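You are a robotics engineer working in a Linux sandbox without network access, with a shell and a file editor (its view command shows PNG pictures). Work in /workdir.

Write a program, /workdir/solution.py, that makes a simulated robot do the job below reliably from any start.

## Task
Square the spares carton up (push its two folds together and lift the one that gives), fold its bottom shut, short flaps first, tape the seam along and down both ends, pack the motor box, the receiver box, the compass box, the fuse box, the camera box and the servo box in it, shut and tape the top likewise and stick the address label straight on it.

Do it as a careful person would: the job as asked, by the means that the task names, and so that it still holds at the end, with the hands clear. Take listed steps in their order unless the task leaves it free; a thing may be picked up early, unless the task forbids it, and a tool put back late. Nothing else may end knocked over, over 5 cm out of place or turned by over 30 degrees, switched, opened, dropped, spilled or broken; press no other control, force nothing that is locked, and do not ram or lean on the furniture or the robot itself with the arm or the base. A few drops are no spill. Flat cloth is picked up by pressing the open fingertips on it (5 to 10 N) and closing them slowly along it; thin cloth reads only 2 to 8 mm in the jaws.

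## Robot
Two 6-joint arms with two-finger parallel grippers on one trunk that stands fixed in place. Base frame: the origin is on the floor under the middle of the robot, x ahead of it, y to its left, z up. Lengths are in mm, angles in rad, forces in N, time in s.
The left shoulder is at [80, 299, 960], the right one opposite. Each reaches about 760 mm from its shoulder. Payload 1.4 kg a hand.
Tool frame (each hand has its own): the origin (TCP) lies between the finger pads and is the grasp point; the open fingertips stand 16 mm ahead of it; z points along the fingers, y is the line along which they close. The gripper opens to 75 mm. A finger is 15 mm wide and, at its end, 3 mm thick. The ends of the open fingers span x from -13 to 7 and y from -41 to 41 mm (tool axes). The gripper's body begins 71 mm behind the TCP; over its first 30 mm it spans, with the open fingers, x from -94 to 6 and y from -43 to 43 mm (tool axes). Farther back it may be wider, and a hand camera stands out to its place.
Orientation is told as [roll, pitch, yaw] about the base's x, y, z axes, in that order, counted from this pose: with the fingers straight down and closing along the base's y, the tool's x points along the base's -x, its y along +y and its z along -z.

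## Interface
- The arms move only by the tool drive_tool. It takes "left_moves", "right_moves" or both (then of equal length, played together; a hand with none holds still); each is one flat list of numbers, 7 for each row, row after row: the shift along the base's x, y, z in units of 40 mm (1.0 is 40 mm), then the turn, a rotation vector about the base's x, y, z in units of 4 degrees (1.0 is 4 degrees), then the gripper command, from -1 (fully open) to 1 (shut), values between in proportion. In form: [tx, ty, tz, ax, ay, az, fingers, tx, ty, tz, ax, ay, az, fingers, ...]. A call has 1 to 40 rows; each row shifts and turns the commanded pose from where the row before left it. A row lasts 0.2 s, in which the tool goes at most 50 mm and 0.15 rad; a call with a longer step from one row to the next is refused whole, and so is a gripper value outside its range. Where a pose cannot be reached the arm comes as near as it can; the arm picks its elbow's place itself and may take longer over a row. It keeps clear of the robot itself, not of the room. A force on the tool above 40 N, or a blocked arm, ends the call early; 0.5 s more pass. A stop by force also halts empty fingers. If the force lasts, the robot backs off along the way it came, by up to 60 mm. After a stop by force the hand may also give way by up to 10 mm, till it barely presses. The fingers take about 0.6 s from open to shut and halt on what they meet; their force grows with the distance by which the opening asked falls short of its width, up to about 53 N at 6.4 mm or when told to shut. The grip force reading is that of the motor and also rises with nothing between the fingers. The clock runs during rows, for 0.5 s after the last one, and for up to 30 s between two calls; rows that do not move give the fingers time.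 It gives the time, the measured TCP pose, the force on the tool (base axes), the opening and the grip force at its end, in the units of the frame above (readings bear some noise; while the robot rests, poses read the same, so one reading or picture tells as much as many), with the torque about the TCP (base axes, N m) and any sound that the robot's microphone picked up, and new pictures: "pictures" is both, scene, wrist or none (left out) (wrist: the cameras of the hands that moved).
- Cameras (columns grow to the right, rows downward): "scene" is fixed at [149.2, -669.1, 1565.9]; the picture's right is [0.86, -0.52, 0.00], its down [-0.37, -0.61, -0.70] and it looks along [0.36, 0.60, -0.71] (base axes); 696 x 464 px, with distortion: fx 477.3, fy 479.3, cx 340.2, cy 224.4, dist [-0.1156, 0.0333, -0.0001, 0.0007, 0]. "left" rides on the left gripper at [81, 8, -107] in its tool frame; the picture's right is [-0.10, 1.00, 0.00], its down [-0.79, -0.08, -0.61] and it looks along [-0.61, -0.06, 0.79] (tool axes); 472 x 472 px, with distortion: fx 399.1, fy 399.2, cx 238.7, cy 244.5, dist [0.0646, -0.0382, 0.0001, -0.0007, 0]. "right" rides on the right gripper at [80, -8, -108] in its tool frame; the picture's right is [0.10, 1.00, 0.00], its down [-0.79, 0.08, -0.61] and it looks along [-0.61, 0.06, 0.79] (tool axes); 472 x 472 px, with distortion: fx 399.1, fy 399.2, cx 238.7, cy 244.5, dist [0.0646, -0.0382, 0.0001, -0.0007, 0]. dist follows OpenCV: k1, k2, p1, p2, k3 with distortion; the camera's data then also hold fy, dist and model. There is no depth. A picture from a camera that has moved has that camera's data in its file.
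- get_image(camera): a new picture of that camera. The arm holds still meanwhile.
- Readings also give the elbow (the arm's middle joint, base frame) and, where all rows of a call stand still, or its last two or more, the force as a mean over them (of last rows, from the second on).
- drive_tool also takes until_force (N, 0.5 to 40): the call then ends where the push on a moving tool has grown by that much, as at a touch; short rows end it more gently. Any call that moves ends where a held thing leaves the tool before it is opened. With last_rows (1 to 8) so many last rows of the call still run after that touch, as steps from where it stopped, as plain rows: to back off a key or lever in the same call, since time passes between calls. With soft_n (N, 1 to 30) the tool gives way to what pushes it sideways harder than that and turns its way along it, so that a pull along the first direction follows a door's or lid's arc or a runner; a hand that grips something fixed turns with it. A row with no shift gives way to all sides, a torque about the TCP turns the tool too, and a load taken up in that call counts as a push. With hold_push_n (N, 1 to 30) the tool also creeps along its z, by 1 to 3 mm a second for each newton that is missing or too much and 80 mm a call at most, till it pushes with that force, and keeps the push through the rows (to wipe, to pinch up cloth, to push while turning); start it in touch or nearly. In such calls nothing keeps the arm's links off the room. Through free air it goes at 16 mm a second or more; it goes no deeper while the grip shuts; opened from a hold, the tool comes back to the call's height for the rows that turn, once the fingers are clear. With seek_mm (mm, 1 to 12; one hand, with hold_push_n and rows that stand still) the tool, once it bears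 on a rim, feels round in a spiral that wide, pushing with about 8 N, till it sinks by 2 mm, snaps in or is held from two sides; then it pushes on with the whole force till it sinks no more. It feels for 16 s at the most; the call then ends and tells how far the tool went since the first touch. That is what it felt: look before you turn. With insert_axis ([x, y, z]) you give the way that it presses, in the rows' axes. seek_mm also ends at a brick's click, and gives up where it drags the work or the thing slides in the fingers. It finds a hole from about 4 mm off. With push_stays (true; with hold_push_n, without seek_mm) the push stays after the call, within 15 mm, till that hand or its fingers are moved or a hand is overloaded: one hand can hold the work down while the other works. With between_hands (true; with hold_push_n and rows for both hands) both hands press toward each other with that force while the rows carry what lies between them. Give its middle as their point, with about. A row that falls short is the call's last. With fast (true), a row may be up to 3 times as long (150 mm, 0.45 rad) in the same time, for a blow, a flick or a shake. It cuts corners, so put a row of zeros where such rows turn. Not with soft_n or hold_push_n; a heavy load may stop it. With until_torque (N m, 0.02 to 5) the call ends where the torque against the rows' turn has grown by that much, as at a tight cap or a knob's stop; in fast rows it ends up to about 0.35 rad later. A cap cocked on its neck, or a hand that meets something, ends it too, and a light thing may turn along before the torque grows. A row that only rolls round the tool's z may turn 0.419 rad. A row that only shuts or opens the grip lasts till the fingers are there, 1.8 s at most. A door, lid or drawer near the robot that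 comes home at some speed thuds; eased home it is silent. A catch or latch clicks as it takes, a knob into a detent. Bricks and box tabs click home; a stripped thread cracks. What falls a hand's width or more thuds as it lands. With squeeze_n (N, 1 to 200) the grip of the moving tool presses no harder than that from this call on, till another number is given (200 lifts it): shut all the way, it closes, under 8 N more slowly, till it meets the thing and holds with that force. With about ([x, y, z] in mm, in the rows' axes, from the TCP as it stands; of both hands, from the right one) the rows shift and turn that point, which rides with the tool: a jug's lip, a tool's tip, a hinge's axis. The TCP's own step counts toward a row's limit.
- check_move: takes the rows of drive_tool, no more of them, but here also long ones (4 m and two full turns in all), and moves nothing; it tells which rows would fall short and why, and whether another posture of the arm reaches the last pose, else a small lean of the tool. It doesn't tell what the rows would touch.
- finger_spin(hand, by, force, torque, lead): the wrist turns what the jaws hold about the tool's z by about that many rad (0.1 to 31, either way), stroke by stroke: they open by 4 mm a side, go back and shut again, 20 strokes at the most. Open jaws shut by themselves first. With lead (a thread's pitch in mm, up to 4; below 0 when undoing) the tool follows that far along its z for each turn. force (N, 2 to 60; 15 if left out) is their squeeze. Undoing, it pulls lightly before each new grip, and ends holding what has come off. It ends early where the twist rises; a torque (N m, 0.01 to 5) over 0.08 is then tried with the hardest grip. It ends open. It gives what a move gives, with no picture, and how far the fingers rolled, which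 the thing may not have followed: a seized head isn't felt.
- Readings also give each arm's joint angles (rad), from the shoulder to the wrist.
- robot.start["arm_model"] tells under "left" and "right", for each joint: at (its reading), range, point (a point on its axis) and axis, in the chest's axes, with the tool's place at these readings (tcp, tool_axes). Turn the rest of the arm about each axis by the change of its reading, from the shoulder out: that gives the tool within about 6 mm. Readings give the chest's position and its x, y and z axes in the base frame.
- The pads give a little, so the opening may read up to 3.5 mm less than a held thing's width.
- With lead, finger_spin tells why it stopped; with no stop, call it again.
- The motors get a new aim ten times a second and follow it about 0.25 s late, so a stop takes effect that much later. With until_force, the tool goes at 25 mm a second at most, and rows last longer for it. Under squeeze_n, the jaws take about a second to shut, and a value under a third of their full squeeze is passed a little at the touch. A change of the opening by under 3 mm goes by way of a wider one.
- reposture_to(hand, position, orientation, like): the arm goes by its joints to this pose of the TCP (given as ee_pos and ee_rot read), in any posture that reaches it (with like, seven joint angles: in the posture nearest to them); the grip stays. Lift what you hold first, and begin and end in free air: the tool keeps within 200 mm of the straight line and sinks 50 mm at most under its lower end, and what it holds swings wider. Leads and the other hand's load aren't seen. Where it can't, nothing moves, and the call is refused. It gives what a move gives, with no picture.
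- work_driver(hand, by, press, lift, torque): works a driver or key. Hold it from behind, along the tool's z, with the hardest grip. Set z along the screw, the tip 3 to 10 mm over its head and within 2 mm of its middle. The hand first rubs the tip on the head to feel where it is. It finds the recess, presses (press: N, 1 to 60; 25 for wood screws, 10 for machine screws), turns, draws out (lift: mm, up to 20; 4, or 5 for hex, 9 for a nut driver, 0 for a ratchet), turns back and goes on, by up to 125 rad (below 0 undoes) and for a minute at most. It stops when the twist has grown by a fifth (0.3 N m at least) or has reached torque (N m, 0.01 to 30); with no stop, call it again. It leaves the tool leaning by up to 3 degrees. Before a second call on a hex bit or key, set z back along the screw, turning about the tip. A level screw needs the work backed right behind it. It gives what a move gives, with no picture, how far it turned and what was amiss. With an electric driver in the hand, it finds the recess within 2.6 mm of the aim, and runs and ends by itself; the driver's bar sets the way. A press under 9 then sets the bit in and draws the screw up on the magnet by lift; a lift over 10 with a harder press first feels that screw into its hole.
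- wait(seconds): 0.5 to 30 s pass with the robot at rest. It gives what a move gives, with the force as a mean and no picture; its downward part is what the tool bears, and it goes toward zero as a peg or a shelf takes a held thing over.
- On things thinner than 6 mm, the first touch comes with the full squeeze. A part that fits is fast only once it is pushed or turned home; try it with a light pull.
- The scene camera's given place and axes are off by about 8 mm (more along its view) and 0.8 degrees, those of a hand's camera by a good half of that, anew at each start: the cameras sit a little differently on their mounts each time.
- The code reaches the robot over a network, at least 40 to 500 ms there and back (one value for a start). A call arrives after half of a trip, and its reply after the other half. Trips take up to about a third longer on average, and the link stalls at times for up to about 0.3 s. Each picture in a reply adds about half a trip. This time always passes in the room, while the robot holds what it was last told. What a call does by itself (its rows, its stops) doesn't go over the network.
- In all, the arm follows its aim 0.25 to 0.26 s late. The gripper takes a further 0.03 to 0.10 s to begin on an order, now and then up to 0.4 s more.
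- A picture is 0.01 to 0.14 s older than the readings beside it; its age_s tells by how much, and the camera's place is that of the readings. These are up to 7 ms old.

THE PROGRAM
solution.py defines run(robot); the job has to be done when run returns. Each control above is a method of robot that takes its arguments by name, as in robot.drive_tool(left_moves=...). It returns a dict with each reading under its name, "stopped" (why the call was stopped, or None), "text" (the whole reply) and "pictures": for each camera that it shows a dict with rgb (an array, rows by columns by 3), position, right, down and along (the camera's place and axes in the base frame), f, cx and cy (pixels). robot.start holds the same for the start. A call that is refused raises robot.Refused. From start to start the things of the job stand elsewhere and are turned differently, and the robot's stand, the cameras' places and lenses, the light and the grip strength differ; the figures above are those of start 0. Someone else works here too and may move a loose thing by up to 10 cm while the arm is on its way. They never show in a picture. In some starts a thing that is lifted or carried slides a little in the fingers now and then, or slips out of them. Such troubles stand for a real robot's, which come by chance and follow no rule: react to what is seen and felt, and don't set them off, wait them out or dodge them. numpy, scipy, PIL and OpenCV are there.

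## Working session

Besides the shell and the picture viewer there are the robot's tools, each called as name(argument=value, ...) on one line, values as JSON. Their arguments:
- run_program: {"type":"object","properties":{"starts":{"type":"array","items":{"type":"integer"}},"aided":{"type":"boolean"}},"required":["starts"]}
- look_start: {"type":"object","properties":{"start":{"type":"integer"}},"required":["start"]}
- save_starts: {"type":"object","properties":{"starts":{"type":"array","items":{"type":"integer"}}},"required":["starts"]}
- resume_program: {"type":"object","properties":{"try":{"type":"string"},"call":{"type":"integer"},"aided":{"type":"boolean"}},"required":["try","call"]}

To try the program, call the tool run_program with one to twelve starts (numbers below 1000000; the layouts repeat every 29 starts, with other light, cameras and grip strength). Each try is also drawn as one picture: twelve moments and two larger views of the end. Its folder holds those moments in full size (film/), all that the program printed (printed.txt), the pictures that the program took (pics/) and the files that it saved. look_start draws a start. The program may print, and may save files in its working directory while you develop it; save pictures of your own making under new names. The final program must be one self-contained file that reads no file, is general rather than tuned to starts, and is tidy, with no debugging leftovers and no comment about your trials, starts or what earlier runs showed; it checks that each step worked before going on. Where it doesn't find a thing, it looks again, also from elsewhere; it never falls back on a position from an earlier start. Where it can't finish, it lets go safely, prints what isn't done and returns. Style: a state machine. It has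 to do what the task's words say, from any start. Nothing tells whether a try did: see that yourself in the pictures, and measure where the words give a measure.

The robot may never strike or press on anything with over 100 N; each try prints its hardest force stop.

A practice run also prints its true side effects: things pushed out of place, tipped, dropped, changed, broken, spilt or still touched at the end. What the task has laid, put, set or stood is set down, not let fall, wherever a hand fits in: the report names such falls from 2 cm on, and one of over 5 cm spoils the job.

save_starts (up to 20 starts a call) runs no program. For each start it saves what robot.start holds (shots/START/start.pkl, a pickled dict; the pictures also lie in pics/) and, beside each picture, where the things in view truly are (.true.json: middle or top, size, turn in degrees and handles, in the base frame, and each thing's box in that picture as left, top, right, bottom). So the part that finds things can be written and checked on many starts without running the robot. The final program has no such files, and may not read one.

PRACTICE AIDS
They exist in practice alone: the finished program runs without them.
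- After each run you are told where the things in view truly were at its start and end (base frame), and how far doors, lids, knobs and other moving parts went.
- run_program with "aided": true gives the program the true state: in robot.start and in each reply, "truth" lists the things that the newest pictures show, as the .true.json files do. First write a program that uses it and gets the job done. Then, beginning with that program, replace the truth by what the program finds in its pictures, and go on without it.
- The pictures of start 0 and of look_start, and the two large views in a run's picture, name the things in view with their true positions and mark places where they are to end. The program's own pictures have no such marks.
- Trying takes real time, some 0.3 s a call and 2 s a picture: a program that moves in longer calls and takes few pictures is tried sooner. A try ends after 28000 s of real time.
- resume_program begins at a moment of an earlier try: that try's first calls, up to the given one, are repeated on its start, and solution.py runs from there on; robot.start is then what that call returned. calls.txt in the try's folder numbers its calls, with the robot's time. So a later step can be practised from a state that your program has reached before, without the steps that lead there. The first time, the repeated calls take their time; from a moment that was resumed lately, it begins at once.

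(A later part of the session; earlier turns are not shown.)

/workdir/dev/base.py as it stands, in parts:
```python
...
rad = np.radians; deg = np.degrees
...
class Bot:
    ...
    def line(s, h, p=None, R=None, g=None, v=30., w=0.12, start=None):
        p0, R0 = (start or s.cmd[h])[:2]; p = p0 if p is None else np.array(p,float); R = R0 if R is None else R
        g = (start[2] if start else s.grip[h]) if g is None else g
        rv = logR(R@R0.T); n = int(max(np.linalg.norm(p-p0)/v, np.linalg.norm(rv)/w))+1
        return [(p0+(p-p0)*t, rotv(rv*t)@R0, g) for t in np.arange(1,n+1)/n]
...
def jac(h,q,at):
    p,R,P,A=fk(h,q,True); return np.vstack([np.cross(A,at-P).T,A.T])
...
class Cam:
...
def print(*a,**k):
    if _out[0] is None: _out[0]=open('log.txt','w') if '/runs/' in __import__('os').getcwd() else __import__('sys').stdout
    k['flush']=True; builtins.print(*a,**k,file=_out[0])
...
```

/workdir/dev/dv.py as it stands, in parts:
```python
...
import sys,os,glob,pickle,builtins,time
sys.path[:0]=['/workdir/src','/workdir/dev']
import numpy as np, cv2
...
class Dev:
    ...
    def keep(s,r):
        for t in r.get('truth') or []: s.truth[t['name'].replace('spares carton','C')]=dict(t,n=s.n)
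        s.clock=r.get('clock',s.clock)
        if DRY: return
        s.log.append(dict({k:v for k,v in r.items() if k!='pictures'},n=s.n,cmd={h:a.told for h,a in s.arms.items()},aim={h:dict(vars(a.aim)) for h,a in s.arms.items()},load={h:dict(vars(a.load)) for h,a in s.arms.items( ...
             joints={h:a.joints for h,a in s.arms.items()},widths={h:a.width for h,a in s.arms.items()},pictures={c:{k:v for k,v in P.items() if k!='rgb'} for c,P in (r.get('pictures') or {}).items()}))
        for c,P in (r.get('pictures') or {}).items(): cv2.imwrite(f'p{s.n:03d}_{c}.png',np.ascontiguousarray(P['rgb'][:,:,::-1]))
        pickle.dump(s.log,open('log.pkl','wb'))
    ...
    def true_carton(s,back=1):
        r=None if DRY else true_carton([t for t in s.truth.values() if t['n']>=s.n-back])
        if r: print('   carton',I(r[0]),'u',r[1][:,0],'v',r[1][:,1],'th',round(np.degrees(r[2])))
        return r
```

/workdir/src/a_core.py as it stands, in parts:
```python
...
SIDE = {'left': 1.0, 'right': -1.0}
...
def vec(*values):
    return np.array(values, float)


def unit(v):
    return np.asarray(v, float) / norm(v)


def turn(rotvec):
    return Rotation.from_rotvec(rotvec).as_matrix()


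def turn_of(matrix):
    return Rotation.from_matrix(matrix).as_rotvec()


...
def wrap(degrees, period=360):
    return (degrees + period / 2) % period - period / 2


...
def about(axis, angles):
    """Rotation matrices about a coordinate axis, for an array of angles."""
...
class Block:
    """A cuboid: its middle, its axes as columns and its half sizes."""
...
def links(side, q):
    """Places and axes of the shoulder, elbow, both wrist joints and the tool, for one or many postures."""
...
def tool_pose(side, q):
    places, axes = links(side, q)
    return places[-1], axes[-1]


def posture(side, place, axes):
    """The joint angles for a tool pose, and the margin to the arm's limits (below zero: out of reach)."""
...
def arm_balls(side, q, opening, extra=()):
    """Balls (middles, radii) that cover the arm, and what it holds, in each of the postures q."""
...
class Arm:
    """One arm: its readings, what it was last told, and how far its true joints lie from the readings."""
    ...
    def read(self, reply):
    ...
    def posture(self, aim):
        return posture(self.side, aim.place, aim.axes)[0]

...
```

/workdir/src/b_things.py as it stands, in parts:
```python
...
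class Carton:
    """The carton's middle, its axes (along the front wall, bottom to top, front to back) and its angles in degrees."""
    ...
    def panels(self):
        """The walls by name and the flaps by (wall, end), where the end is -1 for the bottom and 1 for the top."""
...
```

View /workdir/v/a.png

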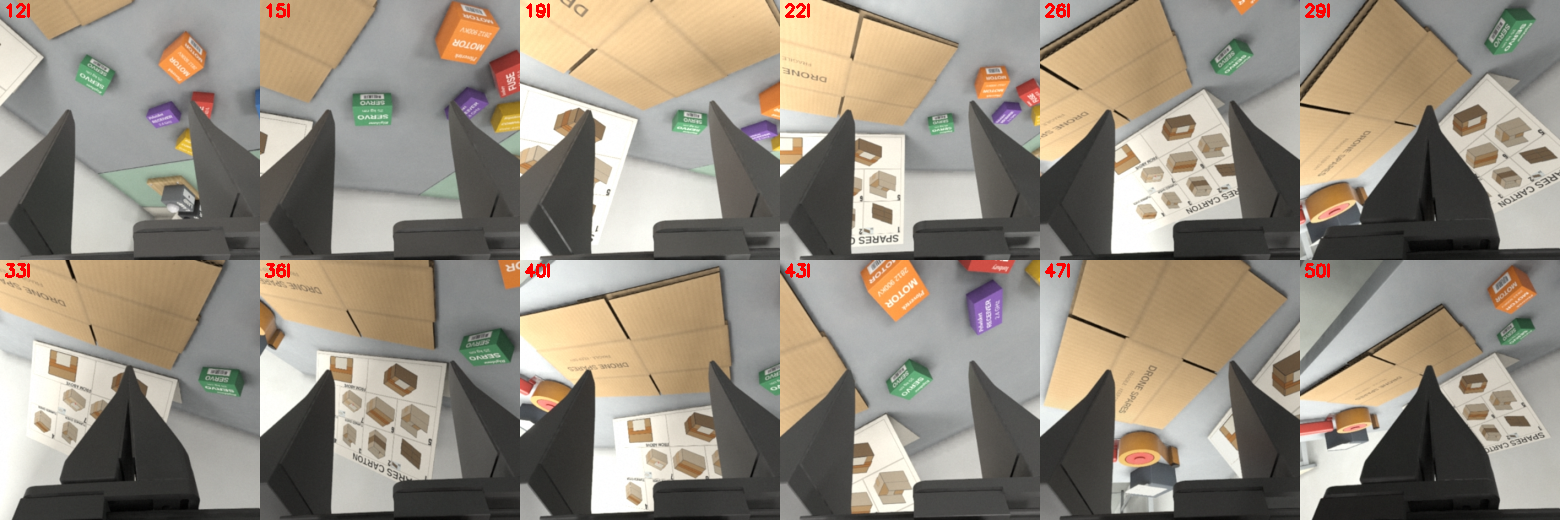

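```bash
cd /workdir && cat > dev/t4.py <<'E'
import sys; sys.path.insert(0,'/workdir/dev')
from dv import *
import json
ims=[]
for s in range(1,25):
    st=pickle.load(open(f'/workdir/shots/{s}/start.pkl','rb'))
    for c in ['left']:
        ims.append(cv2.resize(st['pictures'][c]['rgb'][:,:,::-1],(200,200),interpolation=cv2.INTER_AREA))
cv2.imwrite('/workdir/v/a.png',np.vstack([np.hstack(ims[i:i+8]) for i in range(0,24,8)]))
H=np.zeros((100,360))
for s in range(0,29):
    st=pickle.load(open(f'/workdir/shots/{s}/start.pkl','rb'))
    o=[]
    for c in ['left','right','scene']:
        im=cv2.GaussianBlur(st['pictures'][c]['rgb'].astype(np.float32),(0,0),.8)
        hsv=cv2.cvtColor(im,cv2.COLOR_RGB2HSV); m=(hsv[...,1]<.2)&(hsv[...,2]>70)&(hsv[...,2]<240)
        g=np.median(im[m]/im[m].mean(1,keepdims=True),0); o.append(g)
        hsv=cv2.cvtColor((im/g).astype(np.float32),cv2.COLOR_RGB2HSV); m=hsv[...,2]>45
        H+=np.histogram2d(hsv[m][:,1],(hsv[m][:,0]+40)%360,bins=(100,360),range=((0,1),(0,360)))[0]
    if s<10: print(s,*o)
h=np.log1p(H); h=cv2.applyColorMap((h/h.max()*255).astype(np.uint8),cv2.COLORMAP_TURBO); h=cv2.resize(h,(1440,400),interpolation=cv2.INTER_NEAREST)
for d in range(-40,320,20): cv2.putText(h,str(d),((d+40)*4,395),0,.4,(255,255,255)); cv2.line(h,((d+40)*4,370),((d+40)*4,385),(255,255,255))
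for d in range(1,10): cv2.putText(h,'_.%d'%d,(0,d*40),0,.4,(255,255,255))
cv2.imwrite('/workdir/v/b.png',h)
E
python3 dev/t4.py
```

```text
0 [0.92 1.02 1.06] [1.02 1.01 0.97] [0.97 1.01 1.02]
1 [1.   1.01 1.  ] [1.02 1.   0.98] [1.02 0.99 0.99]
2 [0.97 1.01 1.03] [0.95 1.02 1.03] [0.98 1.02 1.  ]
3 [0.95 1.   1.05] [0.95 1.01 1.04] [0.97 1.01 1.01]
4 [0.96 1.   1.04] [0.98 0.99 1.04] [0.97 1.   1.03]
5 [0.99 1.   1.01] [0.98 0.99 1.03] [1.02 0.99 0.98]
6 [0.99 1.01 0.99] [0.98 1.   1.02] [0.99 1.02 0.99]
7 [0.96 1.   1.04] [0.98 1.   1.03] [1.   0.99 1.  ]
8 [1.02 1.02 0.95] [1.01 1.02 0.96] [1.03 1.01 0.95]
9 [1.   1.   0.99] [1.02 1.02 0.96] [1.02 1.01 0.97]
```

View /workdir/v/a.png

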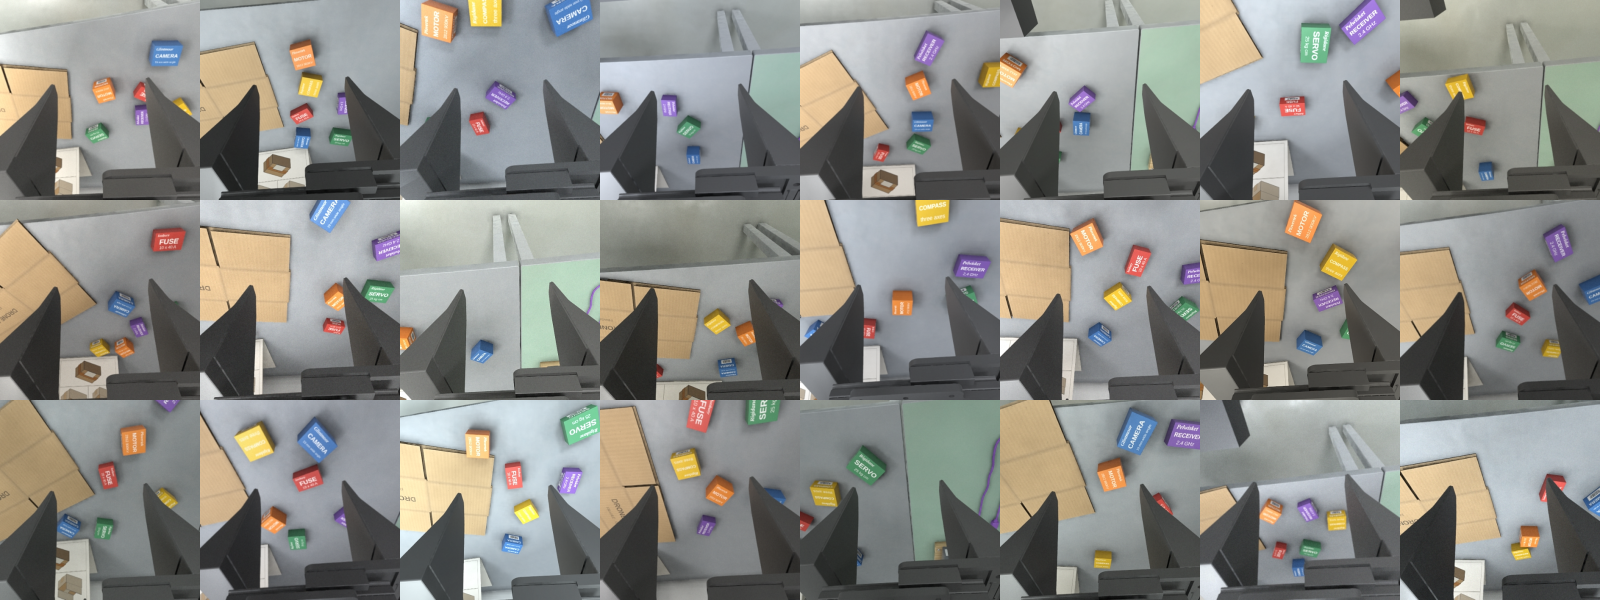

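View /workdir/v/b.png

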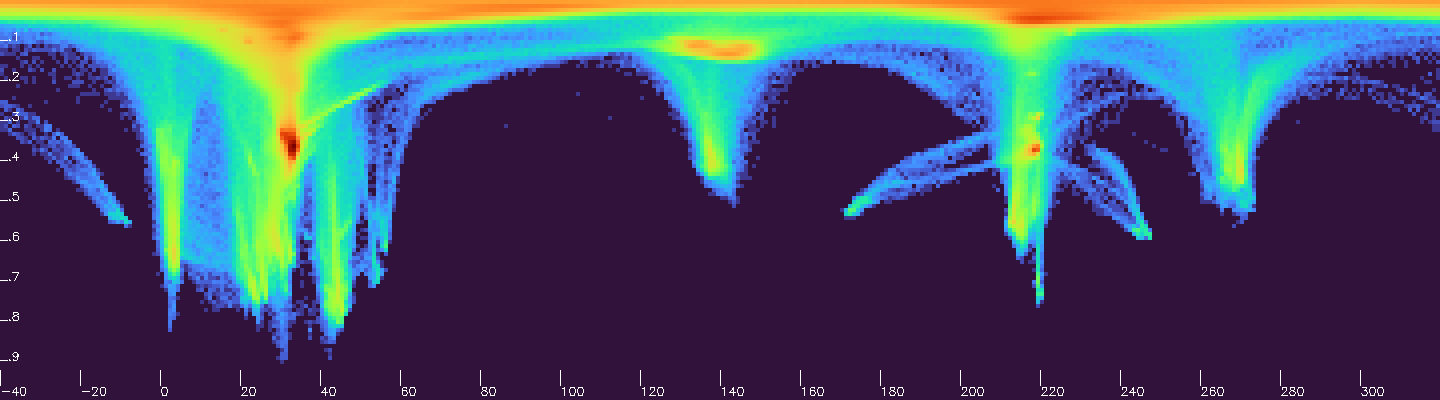

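```bash
cd /workdir && cat > dev/t4.py <<'E'
import sys; sys.path.insert(0,'/workdir/dev')
from dv import *
# fingertip pixels over starts, mount constancy
T={h:[] for h in SIDE}
for s in list(range(0,31))+[33]:
    st=pickle.load(open(f'/workdir/shots/{s}/start.pkl','rb'))
    for h in SIDE:
        P=st['pictures'][h]; a=Arm(h,st); c=Cam(P)
        if s<3: print(h,a.read_pose[1].T@(c.p-a.read_pose[0]),np.degrees(turn_of(a.read_pose[1].T@c.R)),P['f'],P['cx'],P['cy'],tool_pose(h,a.joints)[0]-a.read_pose[0])
    if s<8: P=st['pictures']['scene']; print(P['position'],P['along'],P['f'],P['dist'],st['chest position'])
L=pickle.load(open('runs/030_start4/log.pkl','rb'))
o=[]
for h in SIDE:
  for w in (75,0):
    ims=[cv2.imread(f"runs/030_start4/p{r['n']:03d}_{h}.png") for r in L if h in r['pictures'] and abs(r['widths'][h]-w)<3]
    o.append(np.max(ims,0))
cv2.imwrite('v/a.png',np.hstack(o[:3]))
E
python3 dev/t4.py
```

```text
left [  80.11    8.13 -106.71] [-28.46 -31.44  91.85] 399.1 238.7 244.5 [-0.1   0.17  0.27]
right [  79.81   -8.2  -108.02] [-30.65 -27.79  81.15] 399.1 238.7 244.5 [ 0.08 -0.06  0.18]
[ 149.2 -669.1 1565.9] [ 0.36  0.6  -0.71] 477.3 [-0.12  0.03 -0.    0.    0.  ] [-0.0, -0.1, 960.0]
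left [  79.25    7.62 -107.82] [-28.49 -31.45  91.72] 399.1 238.7 244.5 [-0.32 -0.14 -0.01]
right [  79.69   -8.33 -107.93] [-30.68 -27.76  81.15] 399.1 238.7 244.5 [-0.48  0.19 -0.05]
[  85.1 -755.2 1969.8] [ 0.31  0.54 -0.79] 572.7 [-0.12  0.03 -0.    0.    0.  ] [-0.1, 0.1, 959.9]
left [  79.5    7.3 -107.3] [-28.38 -31.44  91.75] 399.1 238.7 244.5 [ 0.32  0.3  -0.05]
right [  80.31   -7.99 -107.63] [-30.52 -27.86  81.17] 399.1 238.7 244.5 [ 0.02 -0.06  0.01]
[ 324.2 -757.2 1531.2] [ 0.2   0.71 -0.68] 450.9 [-0.12  0.03 -0.    0.    0.  ] [0.1, -0.0, 959.9]
[ -76.5 1230.1 2078.6] [ 0.26 -0.63 -0.74] 572.7 [-0.12  0.03 -0.    0.    0.  ] [0.1, -0.0, 959.9]
[ 279.7  675.9 1659.3] [ 0.18 -0.56 -0.81] 470.5 [-0.12  0.03 -0.    0.    0.  ] [0.1, 0.0, 959.9]
[ 355.8  895.6 1541.4] [ 0.12 -0.65 -0.75] 439.2 [-0.12  0.03 -0.    0.    0.  ] [0.1, -0.0, 960.0]
[ 249.9  745.6 1613.2] [ 0.08 -0.6  -0.8 ] 448.5 [-0.12  0.03 -0.    0.    0.  ] [0.1, 0.0, 960.1]
[ -78.2 1556.  1769.4] [ 0.23 -0.8  -0.55] 572.7 [-0.12  0.03 -0.    0.    0.  ] [0.0, -0.1, 960.0]
```

View /workdir/v/a.png

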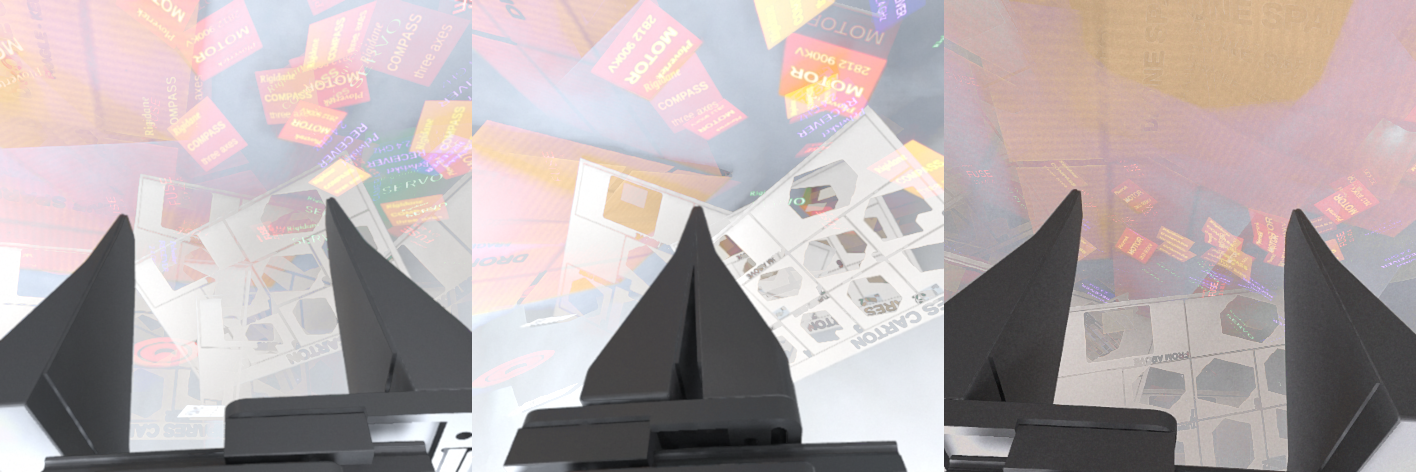

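```bash
cd /workdir && cat > dev/t5.py <<'E'
"""per-view true camera pose from truth things"""
import sys; sys.path.insert(0,'/workdir/dev')
from dv import *
from b_things import *
import itertools
CORN=np.array(list(itertools.product((-1,1),repeat=3)),float)
HUE={'card':32,'motor':23,'receiver':268,'compass':44,'fuse':2,'camera':215,'servo':138}
def corners(b): return b.middle+(CORN*b.half)@b.axes.T
class Vw:
    def __init__(s,P,rgb):
        s.K=np.array([[P['f'],0,P['cx']],[0,P['fy'],P['cy']],[0,0,1.]])
        m=cv2.initUndistortRectifyMap(s.K,np.array(P['dist']),None,s.K,rgb.shape[1::-1],cv2.CV_32FC1)
        s.raw=cv2.remap(rgb,*m,cv2.INTER_LINEAR,borderMode=cv2.BORDER_REPLICATE)
        im=cv2.GaussianBlur(s.raw.astype(np.float32),(0,0),.7)
        hsv=cv2.cvtColor(im,cv2.COLOR_RGB2HSV); g=(hsv[...,1]<.2)&(hsv[...,2]>70)&(hsv[...,2]<240)
        s.level=np.median(hsv[g][:,2]); im=(im/np.median(im[g]/im[g].mean(1,keepdims=True),0)).astype(np.float32); s.im=im
        s.h,s.s,s.v=cv2.split(cv2.cvtColor(im,cv2.COLOR_RGB2HSV))
        c=Cam(P); s.p,s.R=c.p,c.R; s.bad=np.zeros(s.h.shape,np.float32); s.cache={}
    def tint(s,k):
        if k not in s.cache:
            d=abs(wrap(s.h-HUE[k])); s.cache[k]=np.minimum(s.s,.4 if k=='card' else .6)*np.clip(((14 if k in('card','motor','compass') else 22)-d)/7,0,1)
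        return s.cache[k]
    def proj(s,pts,x):
        c=(pts-s.p-s.R@x[:3])@(s.R@turn(x[3:]/400)); return c[...,:2]/np.maximum(c[...,2:],5)*np.diag(s.K)[:2]+s.K[:2,2]
def samp(a,px): return map_coordinates(a,[px[...,1],px[...,0]],order=1,mode='nearest')
def match(V,solids,x,R):
    out=[]; H,W=V.h.shape; hulls=[]; masks={}
    for k,v in solids:
        px=V.proj(v,x); i=cv2.convexHull(px.astype(np.float32),returnPoints=False)[:,0]; hulls.append((k,v[i],px[i]))
        cv2.fillConvexPoly(masks.setdefault(k,np.zeros((H,W),np.uint8)),(px[i]*8).astype(np.int32),1,shift=3)
    tot=sum(masks.values()).astype(np.float32)
    for k,v,px in hulls:
        P=[];N=[]
        for a in range(len(v)):
            b=(a+1)%len(v); d=px[b]-px[a]; n=int(min(norm(d)/7,40))
            if n<1: continue
            t=(np.arange(n)+1)/(n+1); P.append(v[a]+t[:,None]*(v[b]-v[a])); N.append(np.tile(unit([d[1],-d[0]]),(n,1)))
        if not P: continue
        P=np.concatenate(P);N=np.concatenate(N); q=V.proj(P,x)
        ok=(q>6).all(1)&(q<[W-7,H-7]).all(1)&(samp(tot,q+N*3)<.1)&(samp(tot,q+N*8)<.1)&(samp(tot,q-N*2)<1.1)
        P,N,q=P[ok],N[ok],q[ok]
        if not len(P): continue
        t=np.arange(-R-4,R+5); line=q[:,None]+t[:,None]*N[:,None]; m=samp(V.tint(k),line)
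        resp=(m[:,:-6]+m[:,1:-5]+m[:,2:-4]*.8-m[:,4:-2]*.8-m[:,5:-1]-m[:,6:])/2.8
        j=1+(resp[:,1:-1]*(1-.4*abs(t[4:-4])/R)).argmax(1); r=np.arange(len(j)); a,b,c=resp[r,j-1],resp[r,j],resp[r,j+1]
        e=q+N*(t[j+3]+np.clip((a-c)/(2*(a-2*b+c)-1e-9),-1,1))[:,None]
        # subpixel on rgb
        tt=np.arange(-2,2.1,.5); L=e[:,None]+tt[:,None]*N[:,None]; rgb=np.stack([samp(V.im[...,c],L) for c in range(3)],-1); g=(np.diff(rgb,axis=1)**2).sum(-1)
        e=e+N*((g*(tt[1:]-.25)).sum(1)/(g.sum(1)+1e-6))[:,None]
        ok=(b>.17)&(samp(V.bad,e)<.1)&(samp(V.s,e+N*4)<.22)
        out.append((P[ok],N[ok],e[ok]))
    return [np.concatenate(o) for o in zip(*out)]
def fit(V,solids,x,Rs=(14,9,6,4,3,3)):
    for R in Rs:
        P,N,e=match(V,solids,x,R)
        f=least_squares(lambda x:np.r_[((V.proj(P,x)-e)*N).sum(1),x/300],x,loss='cauchy',f_scale=max(R/5,.6)); x=f.x
    return x,f,(P,N,e)
def coarse(V,solids):
    H,W=V.h.shape; best=None; ev={k:cv2.resize(np.where(V.bad>0,0,np.where(V.tint(k)>.2,1,-1)).astype(np.float32),None,fx=.25,fy=.25,interpolation=cv2.INTER_AREA) for k in HUE}
    for roll in range(-8,9,2):
        x=vec(0,0,0,0,0,rad(roll)*400); sc=0
        for k in HUE:
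            m=np.zeros((H//4+40,W//4+40),np.float32)
            for kk,v in solids:
                if kk==k: cv2.fillConvexPoly(m,cv2.convexHull(((V.proj(v,x)-1.5)/4+20).round().astype(np.int32)),1)
            sc=sc+cv2.matchTemplate(m,ev[k],cv2.TM_CCORR)*(1 if k=='card' else 3)
        _,v,_,(i,j)=cv2.minMaxLoc(sc)
        if best is None or v>best[0]: best=(v,vec(0,0,0,-(j-20)*4*400/V.K[0,0],(i-20)*4*400/V.K[0,0],x[5]))
    return best[1]
if __name__=='__main__':
  D={}; ims=[]
  for st in (1,4,7,8):
    d=f'/workdir/runs/030_start{st}'; L=pickle.load(open(d+'/log.pkl','rb')); T={t['name']:t for r in L for t in r.get('truth') or []}
    c,M,th=true_carton(T.values()); u=unit(M[:,0]*vec(1,1,0)); C=Carton(vec(c[0],c[1],746.1),np.c_[u,np.cross(Z,u),Z],2.2)
    solids=[('card',corners(b)) for b in C.panels().values()]
    for k in HUE:
        if k!='card': t=T[k+' box']; solids.append((k,corners(Block(vec(*t['centre']),turn(Z*rad(t['yaw'])),vec(*t['size'])/2))))
    D[st]=[]
    for h in ['left','right','scene']:
        Rs=[r for r in L if h in r['pictures']]; load=lambda r:cv2.imread(f"{d}/p{r['n']:03d}_{h}.png")[:,:,::-1].copy()
        for r in Rs[:15 if h!='scene' else 3]:
            V=Vw(r['pictures'][h],load(r))
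            if h!='scene':
                mx=Vw(r['pictures'][h],np.max([load(o) for o in Rs if abs(o['widths'][h]-r['widths'][h])<3],0)); V.bad=cv2.dilate(((mx.v<.62*mx.level)&(mx.s<.2)).astype(np.float32),np.ones((9,9)))
            else:
                for hh in SIDE:
                    m,rr=arm_balls(hh,r['joints'][hh],75)
                    for p,ra,dd in zip(V.proj(m[0],np.zeros(6)),rr,norm(m[0]-V.p,axis=1)): cv2.circle(V.bad,p.astype(int),int((ra+25)*V.K[0,0]/dd),1,-1)
            try: x,f,(P,N,e)=fit(V,solids,coarse(V,solids))
            except Exception as ex: print('fail',ex); continue
            cov=np.linalg.inv(f.jac.T@f.jac)*.5**2
            D[st].append(dict(h=h,n=r['n'],given=(V.p,V.R),true=(V.p+V.R@x[:3],V.R@turn(x[3:]/400)),cov=cov,P=P,N=N,e=e,K=V.K,joints=r['joints'].get(h),res=f.fun[:-6]))
            if st in(1,): print(st,h,r['n'],len(P),f'{np.median(abs(f.fun)):.2f}',x[:3].round(1),np.degrees(x[3:]/400),np.sqrt(np.diag(cov)).round(1))
            if r is Rs[6 if h!='scene' else 1] and st<5:
                im=V.raw.copy()
                for p in V.proj(P,x): cv2.circle(im,p.round().astype(int),1,(0,255,0),-1)
                ims.append(cv2.resize(im[:,:,::-1],(472,472)))
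  pickle.dump(D,open('/workdir/dev/poses.pkl','wb'))
  cv2.imwrite('/workdir/v/a.png',np.vstack([np.hstack(ims[:3]),np.hstack(ims[3:6])]))
E
time python3 dev/t5.py
```

```text
1 left 0 178 0.26 [11.3  6.   4.3] [ 0.81 -4.56  0.11] [1.1 0.9 0.3 0.8 0.9 0.3]
1 left 5 188 0.37 [7.5 6.8 2.2] [ 2.46 -2.8   1.02] [0.5 0.9 0.3 1.  0.5 0.4]
1 left 8 207 0.39 [8.9 8.1 1.1] [ 3.12 -2.31  2.26] [0.5 0.6 0.2 0.6 0.5 0.4]
1 left 12 185 0.33 [4.1 5.5 1.6] [ 2.89 -1.08  3.29] [0.9 0.7 0.3 0.7 0.8 0.3]
1 left 15 219 0.47 [8.4 8.4 3.7] [ 3.38 -2.2   2.78] [0.4 0.5 0.2 0.6 0.5 0.2]
1 left 19 120 0.15 [9.4 0.6 8.3] [ 1.93 -1.08  4.36] [0.7 0.5 0.3 0.6 0.6 0.4]
1 left 22 188 0.22 [9.2 8.1 3.9] [ 2.9  -1.61  3.4 ] [0.5 1.1 0.5 0.8 0.4 0.2]
1 left 26 130 0.27 [11.5  1.6  4.5] [ 1.77 -4.5   1.7 ] [0.5 0.9 0.4 0.7 0.5 0.4]
1 left 29 157 0.26 [12.  -1.1  6.1] [ 0.72 -4.86  1.08] [0.4 0.6 0.3 0.5 0.4 0.2]
1 left 33 124 0.20 [ 3.3 11.7  0.4] [ 3.06 -2.29  0.57] [1.3 2.7 1.5 2.5 1.3 0.5]
1 left 36 135 0.37 [5.7 4.4 2.9] [ 0.76 -3.1  -0.17] [0.5 0.8 0.5 0.7 0.5 0.5]
1 left 40 161 0.21 [12.7 -0.3  6.5] [ 0.56 -3.66  0.15] [0.9 2.  0.9 1.5 0.8 0.4]
1 left 43 201 0.35 [13.2  1.1  4.4] [ 1.23 -4.67  0.69] [0.3 0.3 0.2 0.5 0.4 0.4]
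1 left 47 162 0.16 [14.6 -3.1  5.9] [-0.2  -4.28 -0.18] [0.6 0.8 0.1 0.8 0.5 0.4]
1 left 50 180 0.16 [ 7.6 -0.8  7.3] [-0.65 -3.63  0.51] [0.5 0.5 0.3 0.4 0.4 0.2]
1 right 0 78 0.63 [-77.2 -36.8 -13.2] [-3.9   2.62  2.62] [ 4.3 24.3 23.9 22.3  5.9  5.1]
1 right 55 167 0.17 [ 5.9 -5.3  9.4] [-4.62  0.58 -3.6 ] [0.7 0.7 0.5 0.6 0.4 0.5]
1 right 58 176 0.20 [10.6  1.4 10.5] [-4.36 -1.06 -3.13] [0.7 0.7 0.3 0.6 0.5 0.4]
1 right 62 168 0.19 [11.3 -4.8 10.2] [-4.85  0.38 -2.27] [1.  0.8 0.6 0.7 0.6 0.6]
1 right 65 143 0.24 [ 7.3 -5.4  8.4] [-4.95  1.36 -1.56] [1.1 0.9 0.7 0.8 0.8 0.6]
1 right 69 149 0.20 [ 3.  -7.9  1.9] [-4.36  3.51 -0.38] [1.2 0.8 0.2 0.7 1.  0.3]
1 right 72 129 0.15 [13.5  6.1 -1.1] [-3.96 -0.44  1.22] [0.8 0.6 0.5 0.6 0.5 0.3]
1 right 76 163 0.20 [16.  10.8  0.7] [-3.42 -1.49  0.97] [0.7 0.7 0.7 0.6 0.5 0.4]
1 right 79 123 0.17 [18.2  4.5 -4.8] [-3.33  0.1   2.38] [1.2 1.3 1.5 1.3 0.7 0.4]
1 right 83 143 0.19 [ 9.3 14.3  8.1] [-3.29 -2.76 -2.78] [0.7 0.5 0.6 0.4 0.5 0.5]
1 right 86 149 0.16 [ 6.9 10.9 10.5] [-3.23 -2.03 -4.26] [0.6 0.6 0.6 0.4 0.4 0.5]
1 right 90 174 0.16 [ 3.5 10.8  8.5] [-0.63 -2.1  -5.99] [0.7 0.4 0.5 0.3 0.5 0.5]
1 right 93 165 0.19 [4.9 8.5 8.6] [-1.51 -2.03 -5.63] [0.7 0.4 0.4 0.3 0.5 0.5]
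1 right 97 186 0.27 [ 6.7 11.9 12. ] [-0.77 -3.51 -5.03] [1.2 0.6 0.6 0.5 0.9 0.6]
1 right 100 181 0.21 [-1.2 16.5 10.8] [ 1.96 -1.74 -6.32] [0.9 0.5 0.9 0.5 0.6 0.5]
1 scene 0 102 0.26 [13.3 18.1  9.6] [ 0.33 -0.57 -1.23] [10.3  7.2  3.3  1.9  2.7  1.8]
1 scene 2 116 0.25 [13.9 20.4  7.2] [ 0.39 -0.59 -1.3 ] [6.4 7.  2.9 1.8 1.7 1.2]
1 scene 9 103 0.28 [11.9 21.3  7.7] [ 0.43 -0.51 -1.3 ] [9.6 8.7 3.1 2.2 2.5 1.8]
real	0m39.993s
user	0m28.343s
sys	0m0.828s
```

View /workdir/v/a.png

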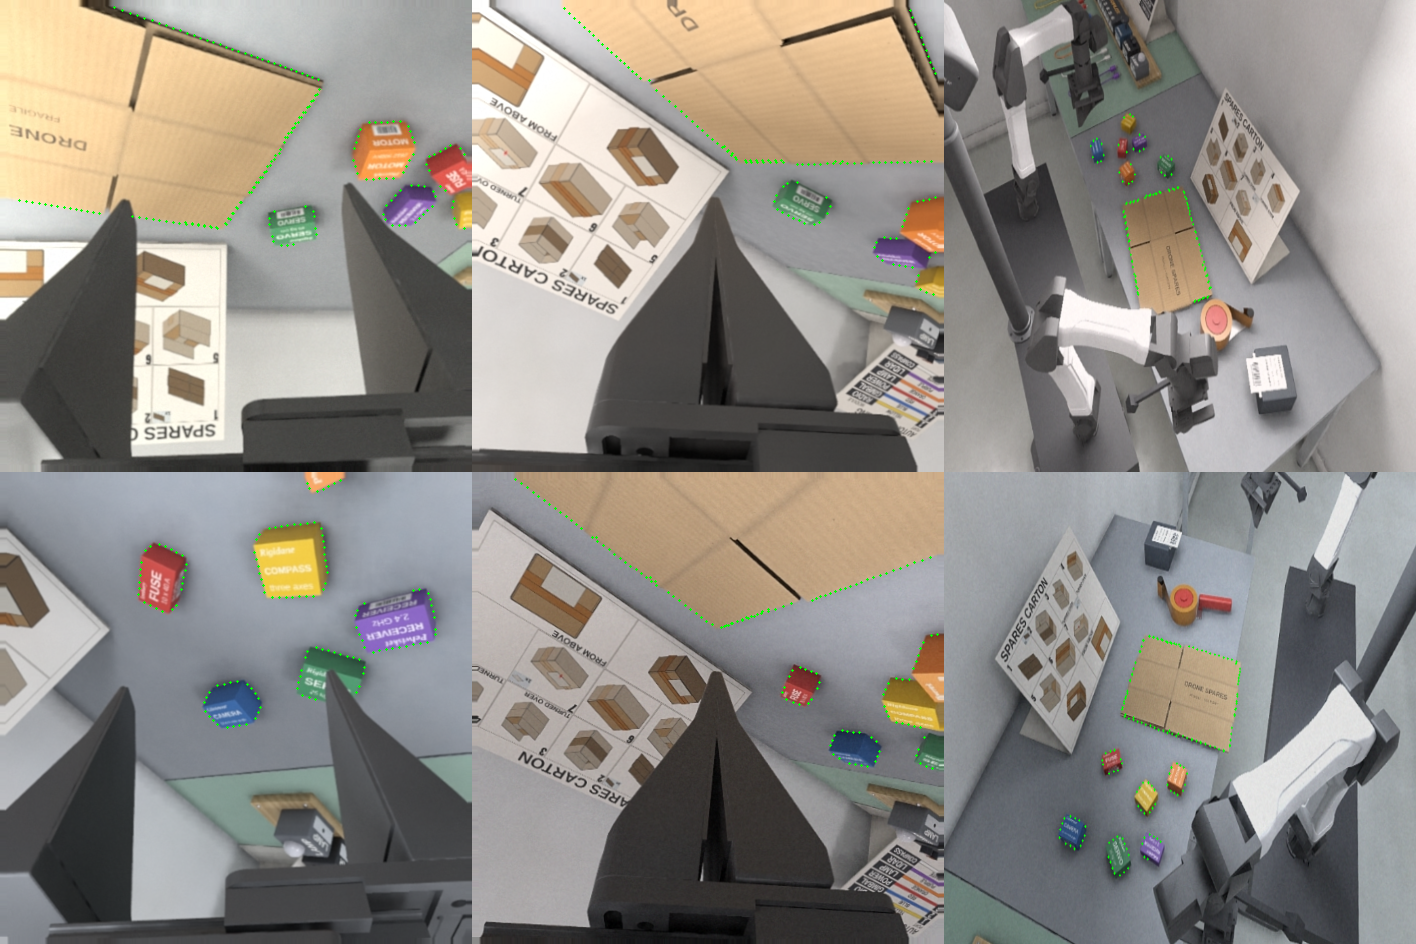

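```bash
cd /workdir && cat > dev/t6.py <<'E'
import sys; sys.path.insert(0,'/workdir/dev')
from dv import *
D=pickle.load(open('/workdir/dev/poses.pkl','rb'))
MOUNT={}
for h in SIDE:
    A=[]
    for st in D:
        for v in D[st]:
            if v['h']==h: p,R=tool_pose(h,v['joints']); A.append(np.r_[R.T@(v['given'][0]-p),turn_of(R.T@v['given'][1])])
    m=np.median(A,0); MOUNT[h]=(m[:3],turn(m[3:])); print(h,m.round(4).tolist(),np.std(A,0).round(4).tolist())
def grav(h,q):
    places,axes=links(h,q)
    piv=np.array([vec(60,300*SIDE[h],960),*places[:4],places[3]]); sh=np.array([Z,*[axes[0][:,1]]*3,axes[2][:,2],axes[3][:,0]])
    t=np.zeros(6)
    for k,m,c in [(2,1.47,places[0]+axes[0]@vec(0,0,132)),(3,.98,places[1]+axes[1]@vec(121,0,54)),(4,.47,places[2]+axes[2]@vec(60,0,55)),(5,.4,places[3]+axes[3]@vec(35,0,0)),(6,.75,places[3]+axes[3]@vec(85,0,-15))]:
        t[:k]+=(np.cross(sh,c-piv)@(-9.81*m*Z))[:k]/1000
    return t
def eye(h,q,m):
    p,R=tool_pose(h,q); p,R=p+R@MOUNT[h][0],R@MOUNT[h][1]; return p+R@m[:3],R@turn(rad(m[3:]))
for st in D:
  for h in SIDE:
    Vs=[v for v in D[st] if v['h']==h and np.median(abs(v['res']))<.5 and np.sqrt(np.diag(v['cov'])).max()<2.5 and norm(v['true'][0]-v['given'][0])<40]
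    for v in Vs:
        R=v['given'][1]@MOUNT[h][1].T; v['q']=posture(h,v['given'][0]-R@MOUNT[h][0],R)[0]; v['g']=grav(h,v['q']); v['W']=np.linalg.cholesky(np.linalg.inv(v['cov']*4+np.eye(6)*.1)).T
    def err(v,dq,m):
        p,R=eye(h,v['q']+rad(dq),m); return np.r_[v['true'][1].T@(p-v['true'][0]),400*turn_of(v['true'][1].T@R)]
    for mode in (0,1,2):
        sig=np.r_[[3]*6,[5]*3,[.5]*3,[1e-4 if mode==0 else 1]*6,[1e-4 if mode<2 else 1]*6]
        dq=lambda v,x:x[:6]+x[12:18]*v['g']+x[18:24]*np.tanh(v['g']/.02)
        f=least_squares(lambda x:np.r_[np.concatenate([v['W']@err(v,dq(v,x*sig),(x*sig)[6:12]) for v in Vs]),x],np.zeros(len(sig)),loss='soft_l1',f_scale=2); x=f.x*sig
        E=np.array([err(v,dq(v,x),x[6:12]) for v in Vs])
        print(st,h[0],len(Vs),f'cost {f.cost:.0f}','off',x[:6],'mnt',x[6:12].round(1),*(['flex',x[13:18]] if mode else []),*(['bl',x[19:24]] if mode>1 else []),'rms',np.sqrt((np.c_[E[:,0]+E[:,4],E[:,1]-E[:,3],E[:,2],E[:,5]]**2).mean(0)).round(1))
E
time python3 dev/t6.py
```

```text
left [79.7818, 8.1406, -107.7494, -0.4971, -0.5479, 1.6013] [0.5188, 0.3953, 0.3556, 0.0013, 0.0013, 0.0012]
right [79.5664, -8.0133, -108.0133, -0.5337, -0.4848, 1.4151] [0.3382, 0.3998, 0.2806, 0.0012, 0.0014, 0.001]
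1 l 13 cost 205 off [ 0.97  1.52 -1.7   2.53 -2.25  3.8 ] mnt [ 0.7  1.4  4.5 -0.2 -0.2 -0. ] rms [2.3 2.2 2.1 1.7]
1 l 13 cost 190 off [ 0.84  1.05 -4.34  2.62 -2.16  3.67] mnt [ 0.7  0.8  5.2 -0.2 -0.2 -0. ] flex [ 0.06  0.4   0.33 -0.39 -0.12] rms [2.6 1.6 2.2 1.8]
1 l 13 cost 175 off [ 0.72  1.01 -4.72  2.53 -2.09  3.56] mnt [ 1.2  0.4  5.  -0.2 -0.2 -0.1] flex [ 0.02  0.51  0.26 -1.23 -0.37] bl [ 0.36 -0.42  0.26  0.19  0.04] rms [2.4 1.7 2.4 1.5]
1 r 14 cost 265 off [ 1.5  -1.54  2.76 -6.16 -0.34 -0.38] mnt [ 3.6  5.8 -2.3  0.8 -0.4 -0.4] rms [2.3 2.5 2.7 2.7]
1 r 14 cost 188 off [ 1.73 -4.43  7.99 -7.14 -0.58 -0.21] mnt [ 2.9  4.4 -0.6  0.8 -0.4 -0.4] flex [ 0.22 -0.72  0.85  0.56 -1.09] rms [1.8 1.  3.  2.1]
1 r 14 cost 178 off [ 1.67 -3.56  7.73 -8.84 -0.52 -0.22] mnt [ 3.9  4.5 -0.7  0.8 -0.4 -0.4] flex [ 0.17 -0.79  0.52  0.01 -0.22] bl [-0.34  0.55  1.99  0.15 -0.12] rms [1.4 0.9 2.9 1.8]
4 l 15 cost 246 off [ 1.27  0.46 -0.41  0.82 -2.87  0.27] mnt [ 5.4 -2.2 -7.2 -0.1 -0.1 -0.2] rms [2.2 1.9 2.4 2. ]
4 l 15 cost 239 off [ 1.26  0.46  0.34  0.64 -2.89  0.28] mnt [ 5.2 -2.2 -7.2 -0.1 -0.1 -0.2] flex [ 0.   -0.13  0.25 -0.37 -0.79] rms [2.2 1.8 2.4 2. ]
4 l 15 cost 223 off [ 1.19  0.37 -1.94  0.83 -2.78  0.21] mnt [ 5.9 -2.6 -7.1 -0.1 -0.2 -0.3] flex [-0.04  0.26  0.05 -0.74 -0.13] bl [ 0.47 -0.21  0.09  0.09 -0.01] rms [2.1 1.6 2.5 2. ]
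4 r 14 cost 113 off [ 0.07 -0.61  1.56 -2.38  0.52 -0.51] mnt [ 0.6 -1.3 -1.6 -0.4 -0.4 -0.4] rms [1.3 1.5 1.  1.1]
4 r 14 cost 85 off [ 0.14 -1.92  3.58 -2.39  0.42 -0.43] mnt [ 0.8 -3.3  0.4 -0.5 -0.5 -0.4] flex [ 0.1  -0.36  0.63  0.75  0.29] rms [1.2 1.1 1.  1.1]
4 r 14 cost 72 off [ 0.1  -1.41  3.85 -3.02  0.48 -0.46] mnt [ 0.9 -2.4 -0.4 -0.5 -0.5 -0.4] flex [ 0.07 -0.45  0.36  0.07  0.34] bl [-0.15  0.37  0.65  0.15  0.01] rms [1.  1.  0.9 1.1]
7 l 12 cost 148 off [ 0.04 -0.54  0.91 -0.93 -0.09  0.38] mnt [-0.1 -0.8  3.8 -0.1  0.7  0.5] rms [1.2 2.3 1.  2.3]
7 l 12 cost 122 off [ 0.03 -0.84  1.98 -1.18 -0.06  0.33] mnt [-0.6  1.6  3.2  0.1  0.7  0.5] flex [ 0.06 -0.15  0.06 -0.54 -3.05] rms [1.3 1.3 1.1 2.2]
7 l 12 cost 112 off [-0.01 -0.93  1.56 -1.    0.01  0.29] mnt [-0.6  2.1  3.5  0.2  0.7  0.5] flex [ 0.05 -0.11  0.    0.29 -0.26] bl [ 0.17  0.17 -0.11 -0.14 -0.18] rms [1.3 1.1 1.1 2.1]
7 r 14 cost 172 off [-1.08  1.02 -0.14  1.92  0.12 -2.47] mnt [-0.1  4.9 -1.4  0.3  0.1 -0. ] rms [1.8 1.7 1.8 1.4]
7 r 14 cost 153 off [-0.91  1.13  4.47  1.46  0.02 -2.27] mnt [-0.2  3.3 -1.1  0.2  0.  -0. ] flex [-0.01 -0.86  1.26  0.18 -2.26] rms [1.6 1.9 1.6 1.3]
7 r 14 cost 147 off [-0.91  1.11  3.96  1.38  0.05 -2.23] mnt [ 0.   3.5 -1.4  0.2  0.  -0.1] flex [-0.01 -0.84  1.22 -0.2  -0.35] bl [ 0.12  0.37  0.15  0.11 -0.16] rms [1.5 1.9 1.6 1.5]
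8 l 15 cost 157 off [-0.71  0.03 -0.41  0.15  1.5  -1.33] mnt [ -2.7  -2.3 -10.8   0.3   0.    0. ] rms [1.2 1.5 1.4 2. ]
8 l 15 cost 132 off [-0.66 -0.58  1.5  -0.08  1.47 -1.29] mnt [ -2.9  -1.7 -10.1   0.4  -0.    0. ] flex [ 0.05 -0.28  0.21  0.12 -0.28] rms [1.3 0.8 1.3 1.9]
8 l 15 cost 121 off [-0.69 -0.61  0.48  0.1   1.52 -1.33] mnt [ -2.7  -2.  -10.    0.4  -0.1  -0. ] flex [ 0.03 -0.14  0.12  0.21 -0.13] bl [ 0.26  0.05  0.01 -0.01  0.01] rms [1.2 0.7 1.4 1.8]
8 r 15 cost 161 off [-0.28  0.05  0.86 -1.21  0.98 -5.77] mnt [ 0.6 -2.7  1.5  0.1 -0.4 -0.5] rms [1.2 1.2 1.4 1.3]
8 r 15 cost 127 off [-0.18 -1.11  4.95 -1.6   0.91 -5.65] mnt [ 0.4 -4.6  3.   0.1 -0.5 -0.6] flex [ 0.09 -0.73  1.2   0.33 -2.67] rms [1.1 1.1 1.1 1.3]
8 r 15 cost 126 off [-0.19 -0.96  4.61 -1.59  0.92 -5.65] mnt [ 0.5 -4.8  3.   0.1 -0.5 -0.6] flex [ 0.09 -0.75  1.22  0.13 -1.78] bl [-0.11  0.41  0.01  0.06 -0.06] rms [1.1 1.2 1.1 1.4]
real	0m14.126s
user	0m12.840s
sys	0m0.070s
```

```bash
cd /workdir && cat > dev/t7.py <<'E'
exec(open('/workdir/dev/t6.py').read().split('for st in D:\n  for h in SIDE')[0])
def fk2(h,q,g):
    # g: 6x6 geometric errors before each joint
    p=vec(60,300*SIDE[h],960); R=np.eye(3)
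    for k,(ax,a,step) in enumerate([(2,q[0],(20,0,0)),(1,q[1],(0,0,264)),(1,q[2]-np.pi/2,(245,0,60)),(1,q[3],(74,0,0)),(2,q[4],(0,0,0)),(0,q[5],(166.35,0,-44))]):
        p=p+R@g[k,:3]; w=rad(g[k,3:]); R=R@(np.eye(3)+np.array([[0,-w[2],w[1]],[w[2],0,-w[0]],[-w[1],w[0],0]]))@about(ax,a); p=p+R@vec(*step)
    return p,R@FLANGE
for st in D:
  for h in SIDE:
    Vs=[v for v in D[st] if v['h']==h and np.median(abs(v['res']))<.5 and np.sqrt(np.diag(v['cov'])).max()<2.5 and norm(v['true'][0]-v['given'][0])<40]
    for v in Vs:
        R=v['given'][1]@MOUNT[h][1].T; v['q']=posture(h,v['given'][0]-R@MOUNT[h][0],R)[0]; v['g']=grav(h,v['q']); v['W']=np.linalg.cholesky(np.linalg.inv(v['cov']*4+np.eye(6)*.1)).T
    qm=np.mean([v['q'] for v in Vs],0)
    def err(v,x):
        d=v['q']-qm; p,R=fk2(h,v['q']+rad(x[:6]+x[12:18]*v['g']+x[18:24]*d+x[24:30]*d*d),x[30:].reshape(6,6)); p,R=p+R@MOUNT[h][0],R@MOUNT[h][1]; p,R=p+R@x[6:9],R@turn(rad(x[9:12]))
        return np.r_[v['true'][1].T@(p-v['true'][0]),400*turn_of(v['true'][1].T@R)]
    for mode in ('gain','quad','base','geo'):
        sig=np.r_[[3]*6,[5]*3,[.5]*3,[0]*6,[1.*(mode in('gain','quad'))]*6,[1.*(mode=='quad')]*6,np.tile([1.5,1.5,1.5,.5,.5,.5],6)*(mode=='geo')]
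        if mode=='base': sig[30:36]=[3,3,3,.5,.5,.5]
        on=sig>0; ex=lambda y:np.bincount(np.where(on)[0],y*sig[on],len(sig))
        f=least_squares(lambda y:np.r_[np.concatenate([v['W']@err(v,ex(y)) for v in Vs]),y],np.zeros(on.sum()),loss='soft_l1',f_scale=2,max_nfev=8); x=ex(f.x)
        E=np.array([err(v,x) for v in Vs])
        print(st,h[0],mode,f'cost {f.cost:.0f}','rms',np.sqrt((np.c_[E[:,0]+E[:,4],E[:,1]-E[:,3],E[:,2],E[:,5]]**2).mean(0)).round(1),*([x[:6],x[18:24],x[24:30]] if mode=='quad' else []))
E
time python3 dev/t7.py
```

```text
left [79.7818, 8.1406, -107.7494, -0.4971, -0.5479, 1.6013] [0.5188, 0.3953, 0.3556, 0.0013, 0.0013, 0.0012]
right [79.5664, -8.0133, -108.0133, -0.5337, -0.4848, 1.4151] [0.3382, 0.3998, 0.2806, 0.0012, 0.0014, 0.001]
1 l gain cost 195 rms [1.7 1.8 2.1 2. ]
1 l quad cost 196 rms [1.8 1.8 2.1 1.9] [ 0.82  1.45 -1.01  1.56 -2.29  3.53] [-0.32 -0.05  0.05 -0.1   0.31 -0.14] [ 0.08 -0.04 -0.    0.   -0.01  0.24]
1 l base cost 193 rms [2.1 2.  1.8 1.7]
1 l geo cost 137 rms [1.6 1.6 1.4 1.6]
1 r gain cost 222 rms [2.  1.  2.5 3. ]
1 r quad cost 232 rms [2.4 0.9 2.5 2.9] [ 1.61 -1.58  2.27 -5.51 -0.44 -0.34] [ 0.01  0.78 -0.35 -0.08 -0.54  0.12] [-0.27 -0.02  0.04  0.21 -0.12  0.11]
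1 r base cost 317 rms [3.8 2.5 2.6 2.1]
1 r geo cost 395 rms [4.  2.8 2.6 5.7]
4 l gain cost 230 rms [2.2 1.4 2.4 2.5]
4 l quad cost 233 rms [2.2 1.4 2.2 2.5] [ 1.25  0.57 -0.73  1.21 -2.9   0.26] [-0.4   0.28  0.45  0.12  0.03  0.06] [-0.21 -0.33  0.12 -0.01  0.03  0.02]
4 l base cost 157 rms [1.7 1.1 2.  1.8]
4 l geo cost 176 rms [1.8 1.2 2.4 1.7]
4 r gain cost 71 rms [1.1 0.8 0.9 0.8]
4 r quad cost 64 rms [1.  0.7 1.  0.7] [ 0.06 -1.36  2.46 -2.65  0.64 -0.54] [ 0.3  -0.42 -1.11 -0.79 -0.41  0.03] [-0.44  0.38 -0.05  0.23 -0.31  0.06]
4 r base cost 71 rms [1.  0.9 1.  0.8]
4 r geo cost 64 rms [1.  0.6 0.9 0.8]
7 l gain cost 119 rms [1.4 1.2 0.9 2.2]
7 l quad cost 111 rms [1.4 1.  0.9 2. ] [ 0.15 -0.09  0.83 -0.99 -0.03  0.45] [-0.07  0.4  -0.07 -0.09  0.28  0.2 ] [-0.37 -0.01 -0.64 -0.03  0.67 -0.19]
7 l base cost 105 rms [1.2 1.3 1.3 2. ]
7 l geo cost 73 rms [0.9 0.6 0.9 1.7]
7 r gain cost 189 rms [1.9 1.9 1.8 1.5]
7 r quad cost 188 rms [1.8 1.9 1.8 1.5] [-0.96  0.7  -0.04  1.99 -0.04 -2.4 ] [ 0.04  0.04  0.   -0.11 -0.05 -0.  ] [-0.02  0.03  0.07  0.06  0.02 -0.01]
7 r base cost 137 rms [1.6 1.3 1.7 1.3]
7 r geo cost 129 rms [1.5 1.3 1.7 1.4]
8 l gain cost 128 rms [1.2 0.8 1.3 1.9]
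8 l quad cost 120 rms [1.1 0.7 1.4 1.8] [-0.66 -0.09 -0.23  0.08  1.5  -1.27] [ 0.1   0.15 -0.21 -0.22  0.07  0.01] [-0.24 -0.31 -0.09  0.24  0.15 -0.12]
8 l base cost 107 rms [0.9 1.  1.1 1.5]
8 l geo cost 92 rms [0.7 0.5 1.  1.3]
8 r gain cost 175 rms [2.  1.1 1.2 1.3]
8 r quad cost 166 rms [1.9 0.8 1.5 1.2] [-0.22 -0.14  1.17 -1.43  1.   -5.91] [-0.17  0.28 -0.23 -0.25  0.2   0.04] [-0.43  0.15  0.17  0.22 -0.44  0.32]
8 r base cost 149 rms [2.  1.1 1.7 0.9]
8 r geo cost 135 rms [1.4 1.1 2.5 0.8]
real	0m23.630s
user	0m23.067s
sys	0m0.175s
```

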